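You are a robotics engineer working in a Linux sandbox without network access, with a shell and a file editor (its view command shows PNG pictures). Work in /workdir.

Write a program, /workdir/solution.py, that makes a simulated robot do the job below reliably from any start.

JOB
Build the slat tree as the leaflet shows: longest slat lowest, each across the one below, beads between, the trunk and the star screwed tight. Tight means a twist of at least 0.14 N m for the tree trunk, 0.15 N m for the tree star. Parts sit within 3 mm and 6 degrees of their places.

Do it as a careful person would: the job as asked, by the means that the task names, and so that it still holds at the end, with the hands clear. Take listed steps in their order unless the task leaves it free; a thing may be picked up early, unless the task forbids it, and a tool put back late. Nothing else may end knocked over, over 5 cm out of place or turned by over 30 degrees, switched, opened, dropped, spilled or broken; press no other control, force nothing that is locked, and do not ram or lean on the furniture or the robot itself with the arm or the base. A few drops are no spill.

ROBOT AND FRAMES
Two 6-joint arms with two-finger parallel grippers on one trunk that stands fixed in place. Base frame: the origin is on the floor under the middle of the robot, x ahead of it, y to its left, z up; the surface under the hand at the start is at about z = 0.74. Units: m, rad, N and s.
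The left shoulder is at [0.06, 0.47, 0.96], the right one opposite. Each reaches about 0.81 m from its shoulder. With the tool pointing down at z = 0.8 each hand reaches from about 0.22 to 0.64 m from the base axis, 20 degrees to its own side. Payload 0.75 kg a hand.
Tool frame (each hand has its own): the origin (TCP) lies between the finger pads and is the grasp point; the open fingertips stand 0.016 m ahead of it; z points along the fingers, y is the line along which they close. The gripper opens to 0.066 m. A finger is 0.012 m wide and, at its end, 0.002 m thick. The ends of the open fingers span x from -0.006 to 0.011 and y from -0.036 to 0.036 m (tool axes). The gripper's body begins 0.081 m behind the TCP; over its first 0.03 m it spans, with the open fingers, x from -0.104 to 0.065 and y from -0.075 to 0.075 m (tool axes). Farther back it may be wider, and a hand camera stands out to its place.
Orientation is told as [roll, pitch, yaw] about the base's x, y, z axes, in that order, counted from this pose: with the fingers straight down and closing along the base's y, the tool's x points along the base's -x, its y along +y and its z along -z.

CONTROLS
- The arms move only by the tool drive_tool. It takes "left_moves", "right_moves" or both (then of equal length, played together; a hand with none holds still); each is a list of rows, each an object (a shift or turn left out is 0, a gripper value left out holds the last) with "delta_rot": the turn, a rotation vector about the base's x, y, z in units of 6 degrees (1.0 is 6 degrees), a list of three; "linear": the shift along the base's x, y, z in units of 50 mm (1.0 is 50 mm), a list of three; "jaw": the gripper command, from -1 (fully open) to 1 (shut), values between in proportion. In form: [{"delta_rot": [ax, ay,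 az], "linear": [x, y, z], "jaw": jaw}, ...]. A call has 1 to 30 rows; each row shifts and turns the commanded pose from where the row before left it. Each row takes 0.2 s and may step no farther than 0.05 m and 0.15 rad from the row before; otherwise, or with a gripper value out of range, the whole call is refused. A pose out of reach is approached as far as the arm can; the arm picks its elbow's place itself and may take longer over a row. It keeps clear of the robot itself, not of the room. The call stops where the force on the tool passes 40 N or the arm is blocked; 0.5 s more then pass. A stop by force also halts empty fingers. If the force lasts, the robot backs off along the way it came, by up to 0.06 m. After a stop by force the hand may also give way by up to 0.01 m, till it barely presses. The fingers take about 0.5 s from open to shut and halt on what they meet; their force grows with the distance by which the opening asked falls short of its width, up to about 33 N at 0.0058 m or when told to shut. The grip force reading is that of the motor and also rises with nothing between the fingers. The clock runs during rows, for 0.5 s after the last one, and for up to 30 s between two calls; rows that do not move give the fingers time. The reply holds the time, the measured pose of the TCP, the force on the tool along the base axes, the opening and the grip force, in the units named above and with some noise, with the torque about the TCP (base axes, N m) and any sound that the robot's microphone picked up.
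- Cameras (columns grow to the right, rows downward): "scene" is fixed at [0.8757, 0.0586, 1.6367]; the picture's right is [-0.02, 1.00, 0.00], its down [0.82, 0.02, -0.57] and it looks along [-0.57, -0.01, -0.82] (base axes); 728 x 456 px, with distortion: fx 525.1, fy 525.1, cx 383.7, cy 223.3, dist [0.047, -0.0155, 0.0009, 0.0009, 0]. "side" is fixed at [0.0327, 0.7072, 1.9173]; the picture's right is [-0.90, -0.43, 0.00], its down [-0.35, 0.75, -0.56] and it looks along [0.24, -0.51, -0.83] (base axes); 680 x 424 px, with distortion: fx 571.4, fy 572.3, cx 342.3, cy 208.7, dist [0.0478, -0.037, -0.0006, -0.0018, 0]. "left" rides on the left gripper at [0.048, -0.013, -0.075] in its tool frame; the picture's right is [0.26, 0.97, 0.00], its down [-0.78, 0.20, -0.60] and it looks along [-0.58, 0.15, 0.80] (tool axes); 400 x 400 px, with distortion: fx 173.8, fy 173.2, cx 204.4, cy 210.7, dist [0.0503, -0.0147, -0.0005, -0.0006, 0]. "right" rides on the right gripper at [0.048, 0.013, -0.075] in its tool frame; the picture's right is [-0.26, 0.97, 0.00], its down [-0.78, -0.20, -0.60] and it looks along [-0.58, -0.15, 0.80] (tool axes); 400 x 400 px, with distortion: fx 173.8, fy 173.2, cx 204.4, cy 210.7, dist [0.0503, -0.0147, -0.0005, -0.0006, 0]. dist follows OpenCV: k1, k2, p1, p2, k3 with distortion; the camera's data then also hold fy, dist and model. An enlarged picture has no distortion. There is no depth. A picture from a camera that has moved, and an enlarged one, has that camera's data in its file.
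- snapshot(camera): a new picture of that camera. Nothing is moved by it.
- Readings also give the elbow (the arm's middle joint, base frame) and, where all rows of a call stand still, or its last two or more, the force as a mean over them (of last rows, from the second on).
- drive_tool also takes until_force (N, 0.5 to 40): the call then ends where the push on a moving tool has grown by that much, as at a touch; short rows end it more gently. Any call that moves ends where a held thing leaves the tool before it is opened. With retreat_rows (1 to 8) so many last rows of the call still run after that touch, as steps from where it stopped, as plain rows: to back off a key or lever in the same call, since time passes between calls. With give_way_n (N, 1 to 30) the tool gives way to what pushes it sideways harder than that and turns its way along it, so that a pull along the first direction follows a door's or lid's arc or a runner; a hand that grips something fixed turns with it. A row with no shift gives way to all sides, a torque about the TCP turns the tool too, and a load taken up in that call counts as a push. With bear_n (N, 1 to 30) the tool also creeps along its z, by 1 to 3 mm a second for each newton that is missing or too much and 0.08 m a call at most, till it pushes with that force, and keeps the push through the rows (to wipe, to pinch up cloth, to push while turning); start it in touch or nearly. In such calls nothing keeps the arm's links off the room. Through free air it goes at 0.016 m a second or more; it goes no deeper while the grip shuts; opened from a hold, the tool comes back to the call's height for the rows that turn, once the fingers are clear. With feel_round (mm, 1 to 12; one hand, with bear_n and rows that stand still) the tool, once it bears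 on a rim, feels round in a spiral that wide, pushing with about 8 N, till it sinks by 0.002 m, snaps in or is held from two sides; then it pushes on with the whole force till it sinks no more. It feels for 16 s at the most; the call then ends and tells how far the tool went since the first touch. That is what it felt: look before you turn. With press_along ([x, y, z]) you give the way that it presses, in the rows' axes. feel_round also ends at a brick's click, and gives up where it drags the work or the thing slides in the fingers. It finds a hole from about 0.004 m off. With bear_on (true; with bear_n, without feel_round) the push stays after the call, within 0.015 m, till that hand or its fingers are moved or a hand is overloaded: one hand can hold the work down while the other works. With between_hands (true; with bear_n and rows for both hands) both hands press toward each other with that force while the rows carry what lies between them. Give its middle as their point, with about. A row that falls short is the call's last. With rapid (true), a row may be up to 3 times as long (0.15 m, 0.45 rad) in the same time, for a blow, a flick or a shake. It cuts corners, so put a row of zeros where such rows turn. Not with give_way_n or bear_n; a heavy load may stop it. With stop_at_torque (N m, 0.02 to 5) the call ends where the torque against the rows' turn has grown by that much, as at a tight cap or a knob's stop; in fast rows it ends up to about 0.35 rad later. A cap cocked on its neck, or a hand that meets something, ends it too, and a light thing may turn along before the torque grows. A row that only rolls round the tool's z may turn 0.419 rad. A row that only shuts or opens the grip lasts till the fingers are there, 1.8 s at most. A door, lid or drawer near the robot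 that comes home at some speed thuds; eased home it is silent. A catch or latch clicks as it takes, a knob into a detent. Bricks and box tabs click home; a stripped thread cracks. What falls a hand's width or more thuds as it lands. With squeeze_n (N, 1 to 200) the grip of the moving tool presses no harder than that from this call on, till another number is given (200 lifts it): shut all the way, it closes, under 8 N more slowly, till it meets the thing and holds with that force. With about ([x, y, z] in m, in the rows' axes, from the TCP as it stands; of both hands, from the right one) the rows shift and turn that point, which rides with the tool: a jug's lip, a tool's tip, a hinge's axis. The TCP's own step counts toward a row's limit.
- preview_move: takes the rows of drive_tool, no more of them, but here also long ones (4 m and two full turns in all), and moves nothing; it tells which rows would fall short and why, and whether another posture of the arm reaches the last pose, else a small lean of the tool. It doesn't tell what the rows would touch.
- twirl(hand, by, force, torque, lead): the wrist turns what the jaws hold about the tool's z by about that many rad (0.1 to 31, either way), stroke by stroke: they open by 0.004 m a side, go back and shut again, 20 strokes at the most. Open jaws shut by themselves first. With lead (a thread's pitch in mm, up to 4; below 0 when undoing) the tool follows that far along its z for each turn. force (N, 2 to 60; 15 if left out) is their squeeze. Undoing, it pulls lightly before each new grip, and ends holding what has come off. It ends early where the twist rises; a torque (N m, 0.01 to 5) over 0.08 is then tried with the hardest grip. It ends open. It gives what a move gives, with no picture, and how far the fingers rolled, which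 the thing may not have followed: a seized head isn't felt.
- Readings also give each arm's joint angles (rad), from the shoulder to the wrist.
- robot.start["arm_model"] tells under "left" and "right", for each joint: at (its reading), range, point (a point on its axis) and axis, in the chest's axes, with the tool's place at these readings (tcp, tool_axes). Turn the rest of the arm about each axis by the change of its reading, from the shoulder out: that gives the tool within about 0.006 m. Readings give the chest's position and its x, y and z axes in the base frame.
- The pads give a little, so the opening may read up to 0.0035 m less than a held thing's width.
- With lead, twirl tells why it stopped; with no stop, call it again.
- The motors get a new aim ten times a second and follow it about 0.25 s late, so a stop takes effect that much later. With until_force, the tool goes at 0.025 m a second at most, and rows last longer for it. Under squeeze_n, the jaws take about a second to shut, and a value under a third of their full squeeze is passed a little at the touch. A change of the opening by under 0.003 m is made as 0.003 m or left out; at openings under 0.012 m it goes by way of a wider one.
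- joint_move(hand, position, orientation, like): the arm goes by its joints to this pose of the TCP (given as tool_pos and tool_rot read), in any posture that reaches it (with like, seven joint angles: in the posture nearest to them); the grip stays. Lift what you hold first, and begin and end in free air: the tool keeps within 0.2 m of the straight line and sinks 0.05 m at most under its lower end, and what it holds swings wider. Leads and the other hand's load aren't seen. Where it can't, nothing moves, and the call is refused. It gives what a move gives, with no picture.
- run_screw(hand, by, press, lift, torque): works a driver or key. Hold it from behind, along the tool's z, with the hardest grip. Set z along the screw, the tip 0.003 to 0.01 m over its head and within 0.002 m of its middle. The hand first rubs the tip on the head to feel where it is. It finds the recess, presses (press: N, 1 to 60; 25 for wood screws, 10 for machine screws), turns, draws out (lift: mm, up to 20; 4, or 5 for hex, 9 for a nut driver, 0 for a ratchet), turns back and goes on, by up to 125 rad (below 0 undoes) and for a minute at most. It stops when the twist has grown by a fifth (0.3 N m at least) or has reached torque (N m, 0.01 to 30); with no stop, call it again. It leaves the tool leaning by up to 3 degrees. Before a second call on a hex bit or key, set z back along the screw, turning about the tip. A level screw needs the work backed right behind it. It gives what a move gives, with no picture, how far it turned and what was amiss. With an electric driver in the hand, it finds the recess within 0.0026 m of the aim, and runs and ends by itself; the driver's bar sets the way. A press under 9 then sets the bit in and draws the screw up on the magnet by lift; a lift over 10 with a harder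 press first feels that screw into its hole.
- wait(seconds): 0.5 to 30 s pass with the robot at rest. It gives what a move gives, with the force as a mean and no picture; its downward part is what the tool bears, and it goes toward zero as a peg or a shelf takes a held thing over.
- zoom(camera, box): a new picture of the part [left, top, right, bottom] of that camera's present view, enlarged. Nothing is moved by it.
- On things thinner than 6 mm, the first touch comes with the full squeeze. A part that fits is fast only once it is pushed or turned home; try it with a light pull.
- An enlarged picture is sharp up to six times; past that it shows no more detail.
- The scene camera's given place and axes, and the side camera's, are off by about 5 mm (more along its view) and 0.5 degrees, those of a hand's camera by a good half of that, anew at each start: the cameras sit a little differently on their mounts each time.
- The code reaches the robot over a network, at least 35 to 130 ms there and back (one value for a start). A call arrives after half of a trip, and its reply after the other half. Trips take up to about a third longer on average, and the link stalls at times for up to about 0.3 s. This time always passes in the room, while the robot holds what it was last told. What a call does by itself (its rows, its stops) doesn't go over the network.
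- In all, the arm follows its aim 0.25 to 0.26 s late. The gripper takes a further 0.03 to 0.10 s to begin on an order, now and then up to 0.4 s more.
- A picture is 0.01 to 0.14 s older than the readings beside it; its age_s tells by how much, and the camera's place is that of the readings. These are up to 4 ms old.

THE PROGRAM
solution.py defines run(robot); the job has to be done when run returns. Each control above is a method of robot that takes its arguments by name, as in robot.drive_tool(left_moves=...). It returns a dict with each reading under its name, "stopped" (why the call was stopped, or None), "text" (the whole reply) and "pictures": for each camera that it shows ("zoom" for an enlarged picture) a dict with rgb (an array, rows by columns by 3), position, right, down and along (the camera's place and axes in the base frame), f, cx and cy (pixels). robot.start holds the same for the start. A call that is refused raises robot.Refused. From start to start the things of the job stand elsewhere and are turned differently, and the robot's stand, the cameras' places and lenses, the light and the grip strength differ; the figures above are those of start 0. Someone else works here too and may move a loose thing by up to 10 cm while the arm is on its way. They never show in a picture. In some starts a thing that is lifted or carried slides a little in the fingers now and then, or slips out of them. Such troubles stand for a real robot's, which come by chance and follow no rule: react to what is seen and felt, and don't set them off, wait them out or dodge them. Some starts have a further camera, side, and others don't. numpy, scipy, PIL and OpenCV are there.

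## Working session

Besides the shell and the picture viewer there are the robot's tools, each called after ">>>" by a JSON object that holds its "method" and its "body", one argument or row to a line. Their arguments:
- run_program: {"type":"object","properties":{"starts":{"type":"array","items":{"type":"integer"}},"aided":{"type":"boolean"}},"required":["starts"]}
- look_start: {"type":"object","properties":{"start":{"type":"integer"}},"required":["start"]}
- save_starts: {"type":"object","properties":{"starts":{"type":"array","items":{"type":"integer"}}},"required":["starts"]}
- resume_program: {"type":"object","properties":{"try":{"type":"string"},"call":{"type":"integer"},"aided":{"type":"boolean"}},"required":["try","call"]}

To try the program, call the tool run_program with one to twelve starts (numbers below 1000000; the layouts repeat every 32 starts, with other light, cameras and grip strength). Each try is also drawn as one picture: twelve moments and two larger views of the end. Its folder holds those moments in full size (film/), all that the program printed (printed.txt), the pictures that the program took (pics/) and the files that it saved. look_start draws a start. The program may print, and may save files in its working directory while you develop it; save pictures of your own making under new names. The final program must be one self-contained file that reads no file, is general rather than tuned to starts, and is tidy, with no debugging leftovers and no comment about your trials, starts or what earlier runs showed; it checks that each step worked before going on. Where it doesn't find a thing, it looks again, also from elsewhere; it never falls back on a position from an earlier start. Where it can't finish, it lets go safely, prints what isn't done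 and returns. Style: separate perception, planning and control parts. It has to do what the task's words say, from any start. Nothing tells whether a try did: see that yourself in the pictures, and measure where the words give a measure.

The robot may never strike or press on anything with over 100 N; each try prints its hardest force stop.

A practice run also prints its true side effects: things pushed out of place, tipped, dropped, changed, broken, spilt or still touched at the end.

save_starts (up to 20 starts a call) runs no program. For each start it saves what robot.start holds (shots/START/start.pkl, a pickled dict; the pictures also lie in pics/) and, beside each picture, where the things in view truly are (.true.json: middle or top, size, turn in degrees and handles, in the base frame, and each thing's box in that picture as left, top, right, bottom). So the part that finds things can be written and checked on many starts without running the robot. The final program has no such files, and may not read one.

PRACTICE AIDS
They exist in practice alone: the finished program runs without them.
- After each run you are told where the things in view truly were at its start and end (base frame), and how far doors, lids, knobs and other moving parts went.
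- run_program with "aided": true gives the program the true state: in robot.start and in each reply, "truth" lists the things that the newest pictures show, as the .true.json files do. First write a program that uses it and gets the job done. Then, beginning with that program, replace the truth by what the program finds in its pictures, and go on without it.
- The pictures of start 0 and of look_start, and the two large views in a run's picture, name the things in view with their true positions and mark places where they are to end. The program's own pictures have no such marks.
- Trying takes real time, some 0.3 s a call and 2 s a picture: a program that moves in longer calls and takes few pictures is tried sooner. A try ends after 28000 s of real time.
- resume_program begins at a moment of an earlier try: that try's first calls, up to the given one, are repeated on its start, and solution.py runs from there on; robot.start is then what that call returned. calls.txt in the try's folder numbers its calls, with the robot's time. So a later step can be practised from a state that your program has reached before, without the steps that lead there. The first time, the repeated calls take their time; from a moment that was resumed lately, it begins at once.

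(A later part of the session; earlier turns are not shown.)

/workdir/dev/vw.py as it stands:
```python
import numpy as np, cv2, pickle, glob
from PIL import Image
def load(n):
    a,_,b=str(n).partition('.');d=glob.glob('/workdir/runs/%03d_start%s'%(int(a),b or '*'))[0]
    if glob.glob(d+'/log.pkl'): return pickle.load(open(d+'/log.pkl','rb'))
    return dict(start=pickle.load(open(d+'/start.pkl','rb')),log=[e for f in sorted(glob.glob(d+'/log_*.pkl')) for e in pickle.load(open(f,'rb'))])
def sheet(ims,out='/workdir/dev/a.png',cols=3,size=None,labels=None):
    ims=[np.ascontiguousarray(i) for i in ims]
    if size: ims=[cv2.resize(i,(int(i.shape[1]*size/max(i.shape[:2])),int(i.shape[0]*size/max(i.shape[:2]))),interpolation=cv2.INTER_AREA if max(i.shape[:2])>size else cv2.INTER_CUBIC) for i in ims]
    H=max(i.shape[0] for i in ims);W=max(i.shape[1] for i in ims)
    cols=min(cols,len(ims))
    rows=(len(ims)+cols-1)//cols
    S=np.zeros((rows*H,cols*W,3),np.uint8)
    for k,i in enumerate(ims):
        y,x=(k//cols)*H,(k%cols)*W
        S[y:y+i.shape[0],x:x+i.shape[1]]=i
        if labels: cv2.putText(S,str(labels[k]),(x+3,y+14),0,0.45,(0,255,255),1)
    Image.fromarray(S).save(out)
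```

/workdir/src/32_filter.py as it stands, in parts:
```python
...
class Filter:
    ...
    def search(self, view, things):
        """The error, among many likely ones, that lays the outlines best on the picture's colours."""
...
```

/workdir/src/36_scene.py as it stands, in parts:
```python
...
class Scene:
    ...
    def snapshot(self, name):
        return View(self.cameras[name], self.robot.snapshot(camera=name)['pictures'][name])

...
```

View /workdir/dev/a.png

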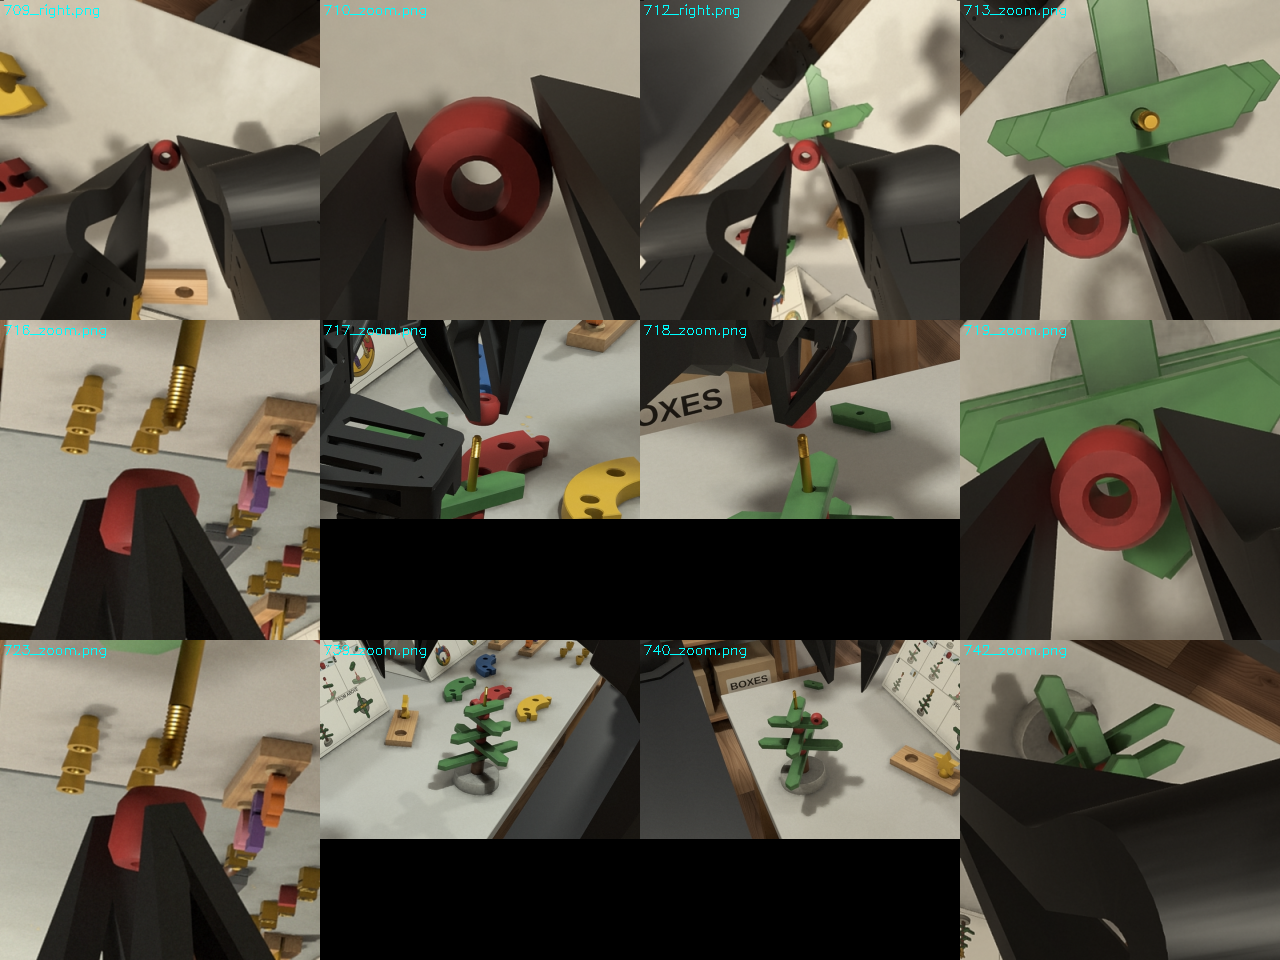

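```bash
cd /workdir; for f in runs/02[5-9]_start*/trace.txt runs/03[023]_start*/trace.txt; do grep -B400 "SETBACK.*\(slipped\|left the tool\)" $f | grep -v "^ *[0-9]* *[0-9]* *\. \|again\|REFIT" | grep -B3 "SETBACK.*\(slipped\|left the tool\)" | cut -c1-130 | sed "s|^|$(basename $(dirname $f) | sed 's/_start/./') |"; done | grep -v '\-\-$' | head -190
```

```text
025.49  189   324    roll -5.10 False -0.02 q6 -2.54
025.49  192   327    holds (True, 0.0045)
025.49  194   337   !! stopped in row 11 (right hand): the held thing left the tool; the commanded pose is now the measured one []
025.49  194   337   SETBACK the right hand was stopped: stopped in row 11 (right hand): the held thing left the tool; the commanded pose 
025.51  336   604   pick G(left slat165 lean35 off0 c0.31)
025.51  347   620    holds (True, 0.0227)
025.51  348   622    !! stopped in row 7 (left hand): the held thing left the tool; the commanded pose is now the measured one []
025.51  348   622    SETBACK the slat slipped out of the left hand
025.51  363   641   pick G(left slat165 lean50 off0 c0.44)
025.51  374   660    holds (True, 0.023)
025.51  375   662    !! stopped in row 5 (left hand): the held thing left the tool; the commanded pose is now the measured one []
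025.51  375   662    SETBACK the slat slipped out of the left hand
025.57  194   357    roll -5.10 False -0.04 q6 -2.54
025.57  196   358    holds (True, 0.0046)
025.57  198   369   !! stopped in row 12 (right hand): the held thing left the tool; the commanded pose is now the measured one []
025.57  198   369   SETBACK the right hand was stopped: stopped in row 12 (right hand): the held thing left the tool; the commanded pose 
025.60  137   251    roll -5.10 False -0.03 q6 -2.55
025.60  139   252    holds (True, 0.0045)
025.60  141   264   !! stopped in row 17 (right hand): the held thing left the tool; the commanded pose is now the measured one []
025.60  141   264   SETBACK the right hand was stopped: stopped in row 17 (right hand): the held thing left the tool; the commanded pose 
026.65  419   682   pick G(left slat140 lean15 off0 c0.86)
026.65  429   701    holds (True, 0.023)
026.65  430   703    !! stopped in row 5 (left hand): the held thing left the tool; the commanded pose is now the measured one []
026.65  430   703    SETBACK the slat slipped out of the left hand
027.71  326   549   pick G(right bead lean0 off0 c0.00)
027.71  335   562    holds (True, 0.0195)
027.71  336   564    !! stopped in row 3 (right hand): the held thing left the tool; the commanded pose is now the measured one []
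027.71  336   564    SETBACK the bead slipped out of the right hand
027.72   66   114   pick G(right base lean0 off0 c0.00)
027.72   76   128    holds (True, 0.007)
027.72   77   130    !! stopped in row 5 (right hand): the held thing left the tool; the commanded pose is now the measured one []
027.72   77   130    SETBACK the base slipped out of the right hand
029.100   72   122    = ('gap 6.8', 'in hand', '[-0.8 -0.1 -1.5]', '[ 0.2 -0.   0. ]')
029.100   72   122   set_down left
029.100   77   128    !! stopped in row 4 (left hand): the held thing left the tool; the commanded pose is now the measured one []
029.100   77   128    SETBACK the base slipped out of the left hand
029.100  278   456   thread right trunk 0.005
029.100  278   456    DROP thread bead 1 4 12
029.100  279   460    !! None ['heard: thud']
029.100  279   460    SETBACK the bead slipped out of the right hand
029.100  394   623   thread right trunk 0.005
029.100  394   623    DROP thread bead 2 6 15
029.100  395   628    !! None ['heard: thud']
029.100  395   628    SETBACK the bead slipped out of the right hand
029.100  596   919    = ('gap 19.0', 'in hand', '[ 0.9 -0.1 -0.7]', '[ 0.2 -0.8 -0. ]')
029.100  596   919   thread right trunk 0.005
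029.100  596   919    DROP thread bead 4 7 17
029.100  597   924    SETBACK the bead slipped out of the right hand
029.101  335   552   pick G(right bead lean0 off0 c0.00)
029.101  344   567    holds (True, 0.019)
029.101  344   567    DROP thread bead 1 3 7
029.101  345   571    SETBACK the bead slipped out of the right hand
029.101  449   732   pick G(left bead lean35 off0 c0.31)
029.101  458   748    holds (True, 0.0201)
029.101  458   748    DROP thread bead 2 3 7
029.101  459   753    SETBACK the bead slipped out of the left hand
029.101  647  1043   pick G(right bead lean15 off0 c0.13)
029.101  657  1060    holds (True, 0.0202)
029.101  657  1060    DROP thread bead 4 3 7
029.101  658  1064    SETBACK the bead slipped out of the right hand
029.102  306   498   thread right trunk 0.005
029.102  306   498    DROP thread bead 1 17 23
029.102  307   506    !! None ['heard: thud']
029.102  307   506    SETBACK the bead slipped out of the right hand
029.102  424   682   thread right trunk 0.005
029.102  424   682    DROP thread bead 2 17 23
029.102  425   690    !! None ['heard: thud, thud']
029.102  425   690    SETBACK the bead slipped out of the right hand
029.102  622   987   thread right trunk 0.005
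029.102  622   987    DROP thread bead 4 17 23
029.102  623   995    !! None ['heard: thud']
029.102  623   995    SETBACK the bead slipped out of the right hand
029.104  106   168    press left [ -0.2   3.6 -12. ] lag [ -8.3  10.1 -23.6] z 781.4
029.104  108   168   thread right base 0.0025
029.104  108   168    DROP put the trunk on the base 5 14
029.104  109   173    SETBACK the trunk slipped out of the right hand
029.105  852  1371   pick G(right star lean0 off0 c2.09)
029.105  861  1387    holds (True, 0.011)
029.105  861  1387    DROP put the star on 3 7
029.105  862  1390    SETBACK the star slipped out of the right hand
029.106  830  1287    = ('gap 11.4', 'in hand', '[-0.7 -0.5 -1.5]', '[ 0.5 -4.9 -0.7]')
029.106  830  1287   thread right trunk 0.0025
029.106  830  1287    DROP put the star on 24 51
029.106  831  1294    SETBACK the star slipped out of the right hand
029.107  293   493   thread left trunk 0.005
029.107  293   493    DROP thread slat 2 14 20
029.107  294   499    !! None ['heard: thud']
029.107  294   499    SETBACK the slat slipped out of the left hand
029.107  415   675   thread right trunk 0.005
029.107  415   675    DROP thread slat 3 16 22
029.107  416   682    !! None ['heard: thud']
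029.107  416   682    SETBACK the slat slipped out of the right hand
029.108  302   499   thread left trunk 0.005
029.108  302   499    DROP thread slat 2 8 20
029.108  303   505    !! None ['heard: thud']
029.108  303   505    SETBACK the slat slipped out of the left hand
029.108  421   683    = ('gap 22.8', 'in hand', '[ 0.  -0.2 -0.1]', '[ 0.3  0.7 -0.2]')
029.108  421   683   thread left trunk 0.005
029.108  421   683    DROP thread slat 3 13 30
029.108  422   690    SETBACK the slat slipped out of the left hand
029.108  615   968   thread left trunk 0.005
029.108  615   968    DROP thread slat 5 11 26
029.108  616   975    !! None ['heard: thud']
029.108  616   975    SETBACK the slat slipped out of the left hand
029.109  122   196    = ('gap 7.0', 'in hand', '[-1.1  0.   0.2]', '[ 0.1 -1.5 -0. ]')
029.109  122   196   set_down left
029.109  124   196    DROP set the base within reach 2 10
029.109  125   200    SETBACK the base slipped out of the left hand
030.116  236   407   pick G(left slat190 lean25 off0 c0.22)
030.116  247   432    holds (True, 0.0228)
030.116  248   434    !! stopped in row 7 (left hand): the held thing left the tool; the commanded pose is now the measured one []
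030.116  248   434    SETBACK the slat slipped out of the left hand
032.126   28    56   pick G(right base lean0 off0 c0.00)
032.126   38    69    holds (True, 0.0069)
032.126   39    71    !! stopped in row 5 (right hand): the held thing left the tool; the commanded pose is now the measured one []
032.126   39    71    SETBACK the base slipped out of the right hand
033.135  204   344   pick G(left slat190 lean35 off0 c0.31)
033.135  215   369    holds (True, 0.023)
033.135  216   371    !! stopped in row 6 (left hand): the held thing left the tool; the commanded pose is now the measured one []
033.135  216   371    SETBACK the slat slipped out of the left hand
033.136  452   740   pick G(right bead lean0 off0 c0.00)
033.136  461   755    holds (True, 0.0174)
033.136  462   757    !! stopped in row 3 (right hand): the held thing left the tool; the commanded pose is now the measured one []
033.136  462   757    SETBACK the bead slipped out of the right hand
033.139  313   526   pick G(left slat165 lean43 off0 c0.38)
033.139  322   540    holds (True, 0.0229)
033.139  323   542    !! stopped in row 6 (left hand): the held thing left the tool; the commanded pose is now the measured one []
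033.139  323   542    SETBACK the slat slipped out of the left hand
033.139  492   797    = ('gap 20.1', 'in hand', '[-2.3 -0.1 -1. ]', '[-0.1  0.2  0. ]')
033.139  492   797   thread right trunk 0.005
033.139  493   800    !! stopped in row 4 (right hand): the held thing left the tool; the commanded pose is now the measured one []
033.139  493   800    SETBACK the bead slipped out of the right hand
033.142  644   999    press right [  0.3   0.4 -20. ] lag [  0.4   0.3 -11.9] z 891.3
033.142  645  1000    press right [ 0.2  0.3 -2.2] lag [  0.3   0.5 -11.7] z 888.9
033.142  646  1001   !! stopped in row 5 (right hand): the held thing left the tool; the commanded pose is now the measured one []
033.142  646  1001   SETBACK the right hand was stopped: stopped in row 5 (right hand): the held thing left the tool; the commanded pose igrep: warning: stray \ before -
```

```bash
cd /workdir; cat runs/034_start157/pics/723_zoom.json | head -c 900; echo; cat > solution.py <<'E'
import numpy as np
def run(robot):
    s=robot.start
    print(s['text'][:900])
    for name in ('left','right','side','scene'):
        r=robot.snapshot(camera=name); p=r['pictures'][name]
        for t in r.get('truth',[]):
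            if t['name'] in ('barrel bead','tree trunk') and t['centre'][2]>0.85: print(name,{k:v for k,v in t.items() if k!='box'})
        d=np.array([0.318,-0.026,0.958])-np.array(p['position'])
        u=p['cx']+p['f']*(d@p['right'])/(d@p['along']); v=p['cy']+p['f']*(d@p['down'])/(d@p['along'])
        h=max(0.035*p['f']/(d@p['along']),40)
        robot.zoom(camera=name,box=[max(0,u-h),max(0,v-h),u+h,v+h])
E
```

```text
{"position": [0.2978, 0.2746, 1.0266], "right": [0.9734, 0.2271, 0.0299], "down": [0.1399, -0.6929, 0.7073], "along": [0.1813, -0.6843, -0.7063], "f": 1405.9, "cx": 556.6, "cy": -524.1, "age_s": 0.048}
```

>>> {"method": "resume_program", "body": {
  "try": "034_start157",
  "call": 677,
  "aided": true
}}

```text
start 157: the program ran to its end; ended at 1009 s after 8 calls; force stops 0; side effects: wj bead is still touched; picture: runs/035_start157/film.png
truly, at the start (base frame, m): cast stone base middle [0.438, 0.048, 0.758], turned 113.0 degrees; tree slat middle [0.405, 0.229, 0.745], turned -93.0 degrees; barrel bead middle [0.461, -0.084, 0.747], turned -48.0 degrees; tree slat middle [0.589, 0.28, 0.745], turned -90.0 degrees; barrel bead middle [0.313, -0.107, 0.747], turned -179.0 degrees; tree slat middle [0.295, 0.158, 0.745], turned -109.0 degrees; barrel bead middle [0.354, -0.125, 0.747], turned 164.0 degrees; tree slat middle [0.597, 0.119, 0.745], turned -90.0 degrees; barrel bead middle [0.363, -0.205, 0.747], turned -180.0 degrees; tree slat middle [0.36, 0.281, 0.745], turned -93.0 degrees; barrel bead middle [0.283, -0.153, 0.747], turned 83.0 degrees; tree slat middle [0.473, 0.316, 0.745], turned -52.0 degrees; tree trunk middle [0.539, -0.089, 0.838], turned -157.0 degrees; tree star middle [0.57, -0.162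, 0.781], turned -67.0 degrees; trunk holder middle [0.555, -0.125, 0.748], turned -67.0 degrees; ring quarter middle [0.326, -0.385, 0.749], turned -92.0 degrees
truly, at the end (base frame, m): cast stone base middle [0.318, -0.025, 0.758], turned 98.0 degrees; tree slat middle [0.317, -0.026, 0.805], turned -121.0 degrees; barrel bead middle [0.318, -0.026, 0.869], turned -10.0 degrees; tree slat middle [0.318, -0.026, 0.83], turned -30.0 degrees; barrel bead middle [0.322, -0.027, 0.958], turned 180.0 degrees; tree slat middle [0.318, -0.026, 0.856], turned -121.0 degrees; barrel bead middle [0.318, -0.026, 0.817], turned 154.0 degrees; tree slat middle [0.318, -0.026, 0.882], turned -31.0 degrees; barrel bead middle [0.318, -0.026, 0.895], turned -164.0 degrees; tree slat middle [0.318, -0.026, 0.908], turned 61.0 degrees; barrel bead middle [0.318, -0.026, 0.843], turned 21.0 degrees; tree slat middle [0.473, 0.316, 0.745], turned -52.0 degrees; tree trunk middle [0.318, -0.025, 0.858], turned -139.0 degrees; tree star middle [0.57, -0.162, 0.781], turned -67.0 degrees; trunk holder middle [0.554, -0.126, 0.748], turned -67.0 degrees; ring quarter middle [0.326, -0.385, 0.749], turned -92.0 degrees
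8]
chest position: [0.0, -0.0, 0.96]
chest axes: [[1.0, 0.0, 0.0001], [0.0, 1.0, 0.0], [-0.0001, 0.0, 1.0]]
left {'name': 'barrel bead', 'centre': [0.318, -0.026, 0.869], 'size': [0.021, 0.021, 0.015], 'yaw': -10.0, 'tilt': 0, 'foot_top_z': [0.862, 0.877]}
left {'name': 'barrel bead', 'centre': [0.322, -0.027, 0.958], 'size': [0.021, 0.021, 0.015], 'yaw': 180.0, 'tilt': 6, 'foot_top_z': [0.95, 0.967]}
left {'name': 'barrel bead', 'centre': [0.318, -0.026, 0.895], 'size': [0.021, 0.021, 0.015], 'yaw': -164.0, 'tilt': 0, 'foot_top_z': [0.887, 0.902]}
left {'name': 'tree trunk', 'centre': [0.318, -0.025, 0.858], 'size': [0.026, 0.026, 0.186], 'yaw': -139.0, 'tilt': 0, 'foot_top_z': [0.765, 0.951]}
right {'name': 'barrel bead', 'centre': [0.318, -0.026, 0.869], 'size': [0.021, 0.021, 0.015], 'yaw': -10.0, 'tilt': 0, 'foot_top_z': [0.862, 0.877]}
right {'name': 'barrel bead', 'centre': [0.322, -0.027, 0.958], 'size': [0.021, 0.021, 0.015], 'yaw': 180.0, 'tilt': 6, 'foot_top_z': [0.95, 0.967]}
right {'name': 'barrel bead', 'centre': [0.318, -0.026, 0.895], 'size': [0.021, 0.021, 0.015], 'yaw': -164.0, 'tilt': 0, 'foot_top_z': [0.887, 0.902]}
right {'name': 'tree trunk', 'centre': [0.318, -0.025, 0.858], 'size': [0.026, 0.026, 0.186], 'yaw': -139.0, 'tilt': 0, 'foot_top_z': [0.765, 0.951]}
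side {'name': 'barrel bead', 'centre': [0.318, -0.026, 0.869], 'size': [0.021, 0.021, 0.015], 'yaw': -10.0, 'tilt': 0, 'foot_top_z': [0.862, 0.877]}
side {'name': 'barrel bead', 'centre': [0.322, -0.027, 0.958], 'size': [0.021, 0.021, 0.015], 'yaw': 180.0, 'tilt': 6, 'foot_top_z': [0.95, 0.967]}
side {'name': 'barrel bead', 'centre': [0.318, -0.026, 0.895], 'size': [0.021, 0.021, 0.015], 'yaw': -164.0, 'tilt': 0, 'foot_top_z': [0.887, 0.902]}
side {'name': 'tree trunk', 'centre': [0.318, -0.025, 0.858], 'size': [0.026, 0.026, 0.186], 'yaw': -139.0, 'tilt': 0, 'foot_top_z': [0.765, 0.951]}
scene {'name': 'barrel bead', 'centre': [0.318, -0.026, 0.869], 'size': [0.021, 0.021, 0.015], 'yaw': -10.0, 'tilt': 0, 'foot_top_z': [0.862, 0.877]}
scene {'name': 'barrel bead', 'centre': [0.322, -0.027, 0.958], 'size': [0.021, 0.021, 0.015], 'yaw': 180.0, 'tilt': 6, 'foot_top_z': [0.95, 0.967]}
scene {'name': 'barrel bead', 'centre': [0.318, -0.026, 0.895], 'size': [0.021, 0.021, 0.015], 'yaw': -164.0, 'tilt': 0, 'foot_top_z': [0.887, 0.902]}
scene {'name': 'tree trunk', 'centre': [0.318, -0.025, 0.858], 'size': [0.026, 0.026, 0.186], 'yaw': -139.0, 'tilt': 0, 'foot_top_z': [0.765, 0.951]}
```

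```bash
cd /workdir; cp dev/solution_034.py solution.py; head -c 1200 runs/035_start157/printed.txt; echo; ls runs/035_start157/pics | grep png | tail -12; cd dev; python - <<'E'
from vw import *
import os
fs=sorted(glob.glob('/workdir/runs/035_start157/pics/*zoom.png'))[-4:]
sheet([np.array(Image.open(f).convert('RGB')) for f in fs],cols=4,size=330,labels=[os.path.basename(f) for f in fs])
E
```

```text
clock: 1008.9
left_tool_pos: [0.3139, 0.2176, 0.9603]
left_tool_rot: [0.068, -0.133, -1.607]
left_contact_force: [1.0, -1.2, -0.3]
left_mean force: [0.73, -1.04, -0.46]
left_ft_torque: [0.02, 0.0, -0.01]
left_finger_gap: 0.042
left_finger_force: 0.0
left_joint angles: [0.752, -0.035, 0.0, 1.96, 0.061, 1.079, -0.876]
left_elbow: [0.096, 0.4371, 1.2619]
right_tool_pos: [0.3175, -0.0205, 0.9685]
right_tool_rot: [0.045, 0.25, -0.541]
right_contact_force: [7.1, 9.5, 9.3]
right_mean force: [6.87, 9.88, 10.28]
right_ft_torque: [-0.21, 0.14, 0.09]
right_finger_gap: 0.0187
right_finger_force: 14.2
right_joint angles: [0.955, 0.565, 0.0, 1.072, 0.253, 1.48, 1.48]
right_elbow: [0.1819, -0.298, 1.1821]
right joints allow a turn about the tool's z of: [1.571, -4.538]
chest position: [0.0, -0.0, 0.96]
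chest axes: [[1.0, 0.0, 0.0001], [0.0, 1.0, 0.0], [-0.0001, 0.0, 1.0]]
left {'name': 'barrel bead', 'centre': [0.318, -0.026, 0.869], 'size': [0.021, 0.021, 0.015], 'yaw': -10.0, 'tilt': 0, 'foot_top_z': [0.862, 0.877]}
left {'name': 'barrel bead', 'centre': [0.322, -0.027, 0.958], 'size': [0.021, 0.021, 0.015], 'yaw': 180.0, 'tilt': 6, 'foot_top_z': [0.95, 0.967]}
left {'name': 'barrel bead', 'cen
735_left.png
736_zoom.png
737_right.png
738_zoom.png
739_side.png
740_zoom.png
741_scene.png
742_zoom.png
```

View /workdir/dev/a.png

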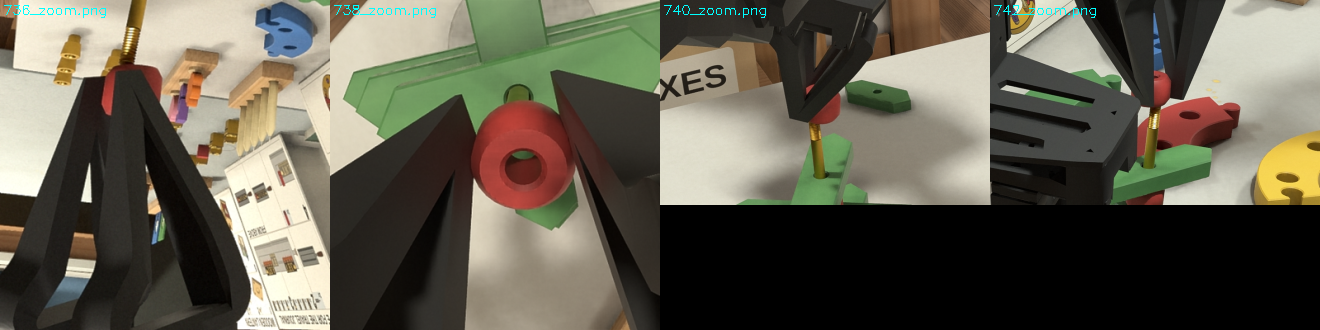

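```bash
cd /workdir; cat > dev/en.py <<'E'
import glob,re,sys,numpy as np,collections
rows=collections.defaultdict(list)
for r in sys.argv[1:]:
  for f in sorted(glob.glob('/workdir/runs/%03d_*/trace.txt'%int(r))):
    kind=None;cur=None
    for l in open(f):
        m=re.search(r'pick G\((\w+) ([a-z]+)\d* lean(-?\d+)',l)
        if m: kind=m[2];lean=m[3]
        m=re.search(r'line_up \((\w+), \'\[(.*)\]',l)
        if m:
            cur=dict(n=l.split()[0],miss=m[2],lags=[],z=[],refit=[],run=f.split('/')[-2],lean=lean)
            if m[1]=='False': rows[kind+' lineup failed'].append(cur);cur=None
        m=re.search(r'press \w+ \[.*\] lag \[(.*)\] z (\S+)',l)
        if m and cur is not None: cur['lags'].append([float(x) for x in m[1].split()]);cur['z'].append(float(m[2]))
        m=re.search(r'REFIT (.*)',l)
        if m and cur is not None: cur['refit'].append(m[1])
        m=re.search(r'enter \((\w+), \'\[(.*)\]',l)
        if m and cur is not None:
            cur['ok']=m[1];cur['end']=m[2];rows[kind].append(cur);cur=None
for k,v in rows.items():
    if 'failed' in k: print(k,len(v));continue
    L=np.array([min(l[2] for l in c['lags']) if c['lags'] else 0 for c in v])
    print(k,len(v),'fail',sum(c['ok']!='True' for c in v),'min lag pct',np.percentile(L,[1,5,25,50,75]).round(1))
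    for c,l in zip(v,L):
        if c['ok']!='True' or l<(-5 if k=='bead' else -10.5 if k=='slat' else -99): print('   ',c['run'],c['n'],'lean',c['lean'],c['ok'],[x[2] for x in c['lags']],c['end'],c['refit'])
E
python dev/en.py 26 27 29 30 32 33
```

```text
trunk 69 fail 1 min lag pct [-6.3 -5.  -2.6 -1.5 -0.4]
    026_start69 196 lean 25 False [-1.3, -0.8, -0.8] -1.3  4.3 -6.4 []
slat 402 fail 0 min lag pct [-9.9 -8.  -4.9 -2.9 -1.4]
    032_start122 397 lean 43 True [-0.9, -2.0, -3.8, -6.8, -7.0, -7.2, -10.5, -10.9]  -0.7  -0.5 -12.4 []
    033_start142 381 lean 43 True [-2.7, -3.8, -7.2, -10.6, -7.0, -6.5]  -0.4  -1.7 -11.1 []
bead 336 fail 0 min lag pct [-8.4 -6.3 -4.2 -3.  -1.8]
    026_start50 338 lean 15 True [-2.6, -5.0, -1.0, -3.1, -3.8, -5.1]  0.5  0.3 -8.7 []
    026_start57 607 lean 0 True [-1.8, -1.8, 1.3, 0.0, -0.9, -4.6, -5.8]  0.6  0.9 -8.1 []
    026_start60 427 lean 0 True [-1.2, -3.2, -1.5, -3.6, -5.9, -4.9]  0.  -0.  -8.3 []
    026_start60 601 lean -15 True [-4.5, -5.4, -4.0, -3.7, -5.7, -5.5, -4.1]   0.2  -0.7 -10.5 []
    026_start65 308 lean 0 True [1.3, 0.1, -1.8, -3.9, -6.2, -7.2, -4.9, -4.4, -4.3]  -0.8  -0.3 -10.7 []
    026_start65 587 lean 0 True [-3.9, -5.6, -1.8, -2.3, -2.4, -1.8]  0.1 -0.4 -9.3 []
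    026_start67 505 lean 0 True [-2.3, -4.4, -7.1, -6.9, -6.4, -5.3] -0.4 -0.5 -8.4 []
    026_start68 248 lean 0 True [2.1, 0.7, -1.8, -3.3, -5.1, -1.9] -0.8 -0.7 -8.9 []
    026_start68 346 lean 0 True [-1.3, -1.9, -1.1, -2.1, -4.2, -5.3]  0.3  0.7 -9.2 []
    027_start52 743 lean 15 True [-3.9, -5.9, -5.3, -6.2, -8.1, -7.1, -7.2]  0.6  0.8 -9.1 []
    027_start65 581 lean 0 True [-2.4, -5.1, -5.2, -3.6, -3.0, -3.8]  0.3 -0.6 -9.4 []
    027_start70 300 lean 0 True [-0.5, -1.7, -4.6, -7.3, -4.9] -0.1 -0.2 -7.1 []
    027_start70 389 lean 0 True [0.2, -1.7, -1.4, -2.6, -5.1, -3.5]  0.4 -0.1 -8.1 []
    027_start71 262 lean 0 True [-2.6, -3.0, -2.2, -3.9, -4.7, -7.0]  0.2  0.5 -7.1 []
    027_start74 605 lean 0 True [-2.5, -0.7, -2.6, -3.6, -5.7, -5.0]  -0.2   0.1 -10.1 []
    027_start75 456 lean 0 True [-1.4, -1.2, -2.1, -3.3, -5.1, -3.6]   0.6   0.  -11.5 []
    027_start76 254 lean 0 True [-1.9, -2.5, -3.3, -3.2, -5.6, -5.4]  0.3  0.4 -9.2 []
    029_start102 346 lean 0 True [-1.8, -3.1, -2.3, -3.3, -4.7, -6.0]  1.  -0.2 -8.5 []
    029_start105 602 lean 15 True [-2.7, -3.2, -4.6, -7.4, -9.7, -7.4] -0.5  0.3 -5.9 ['bead 4.2mm 17.8deg']
    029_start107 382 lean 0 True [-2.9, -4.9, -5.5, -2.7, -3.5, -4.3, -4.8] -0.3  0.5 -8.7 []
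    029_start108 705 lean 0 True [-1.9, -3.5, -6.4, -6.3, -6.4]  0.4 -0.2 -9.  []
    029_start109 448 lean 0 True [-4.0, -7.2, -4.7, -3.5, -2.0, -3.3] -0.7 -0.3 -8.2 []
    029_start66 684 lean 15 True [-2.6, -0.5, -1.6, -2.6, -5.1, -4.2]  0.2  0.1 -8.  []
    030_start110 459 lean 0 True [-0.9, 1.0, -0.7, -2.9, -5.4, -4.3, -2.3]   0.7  -0.9 -11.4 []
    030_start110 768 lean 0 True [-2.8, -5.2, -0.8, -2.5, -2.0, -2.2]  0.2 -0.4 -9.4 []
    030_start112 543 lean 0 True [-3.4, -5.3, -0.3, -1.6, -3.4, -4.4, -3.2] -0.2 -0.5 -8.6 []
    030_start113 298 lean 0 True [2.0, 0.2, -1.8, -5.1, -1.5, -2.6, -2.9] -0.1 -0.1 -9.5 []
    030_start114 341 lean 15 True [-3.1, -4.0, -1.7, -3.8, -5.0, -5.1, -7.1]  0.7  0.2 -8.2 []
    030_start114 638 lean 15 True [-1.5, 0.5, -1.6, -3.7, -5.1]  0.3 -0.7 -7.8 []
    030_start114 729 lean 0 True [-2.6, -5.8, -3.9, -3.1, -3.0, -5.2, -5.0]   0.3   0.2 -10.  []
    030_start116 445 lean 0 True [-3.1, -5.7, -5.7, -0.4, -0.8, -2.5, -2.4]  0.1 -0.1 -9.2 []
    030_start116 621 lean -15 True [-1.6, -0.5, -2.5, -3.6, -2.7, -5.5]  0.   0.3 -7.2 []
    030_start120 371 lean 0 True [-3.4, -4.1, -2.4, -3.0, -5.4, -5.2, -5.0] -0.5  0.4 -9.2 []
    030_start120 462 lean 0 True [-0.7, -1.6, -2.4, -2.8, -5.1, -4.3] -0.   0.1 -9.  []
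    032_start122 352 lean 0 True [-0.4, -1.9, -4.1, -6.3, -6.0, -5.5, -3.1]  -0.4  -0.6 -10.5 []
    032_start122 580 lean 0 True [-2.6, -1.4, -1.8, -2.6, -4.0, -6.5, -5.2] -0.8  0.8 -9.7 []
    032_start126 282 lean 0 True [-2.6, -3.9, -5.0, -4.4, -6.4, -7.7, -8.0, -9.4]  0.7  0.3 -8.8 []
    032_start126 390 lean 0 True [-2.4, -1.3, 1.8, 0.4, -2.5, -6.0, -7.1, -4.8, -5.6]  0.3 -0.4 -7.7 []
    032_start126 476 lean 0 True [1.0, -1.0, -1.4, -3.3, -5.5, -5.0]   0.   -0.  -11.1 []
    032_start129 617 lean 15 True [-2.4, -5.1, -7.3, -10.4, -7.7, -6.9, -8.1] -0.5  0.7 -8.1 []
    032_start130 294 lean 0 True [-2.8, -3.4, -3.5, -3.8, -5.2, -4.6] -0.1 -0.3 -7.1 []
    033_start135 390 lean 0 True [-1.5, -3.9, -2.4, -4.5, -4.0, -7.1]  0.6  0.2 -7.4 []
    033_start136 389 lean 15 True [-1.6, -1.2, -3.6, -5.7, -4.2, -5.0] -0.2 -0.1 -9.  []
    033_start137 464 lean -15 True [-2.5, -3.4, -2.3, -4.2, -3.6, -5.2, -6.3] -0.3  0.3 -9.4 []
    033_start140 267 lean 0 True [-2.5, -5.1, -8.0, -6.3, -5.5, -7.6, -6.8, -8.5]  0.3 -0.1 -8.1 []
    033_start142 440 lean 0 True [-1.8, -1.3, -2.1, -4.4, -6.9, -3.8] -0.3 -0.4 -8.2 []
    033_start142 542 lean 0 True [-1.8, -4.0, -0.5, -2.3, -3.9, -5.7, -5.0]   0.   -0.4 -11.3 []
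    033_start143 330 lean 0 True [-2.5, -5.3, -6.1, -0.6, -1.4, -3.7, -3.8] -0.4 -0.2 -9.5 []
    033_start143 692 lean -15 True [-3.0, -3.7, -1.8, -2.1, -2.8, -4.8, -6.1]  0.1  0.4 -7.4 []
star 63 fail 0 min lag pct [-5.9 -4.6 -3.  -1.9 -1.1]
trunk lineup failed 18
slat lineup failed 11
bead lineup failed 6
star lineup failed 5
base 1 fail 0 min lag pct [-3. -3. -3. -3. -3.]
```

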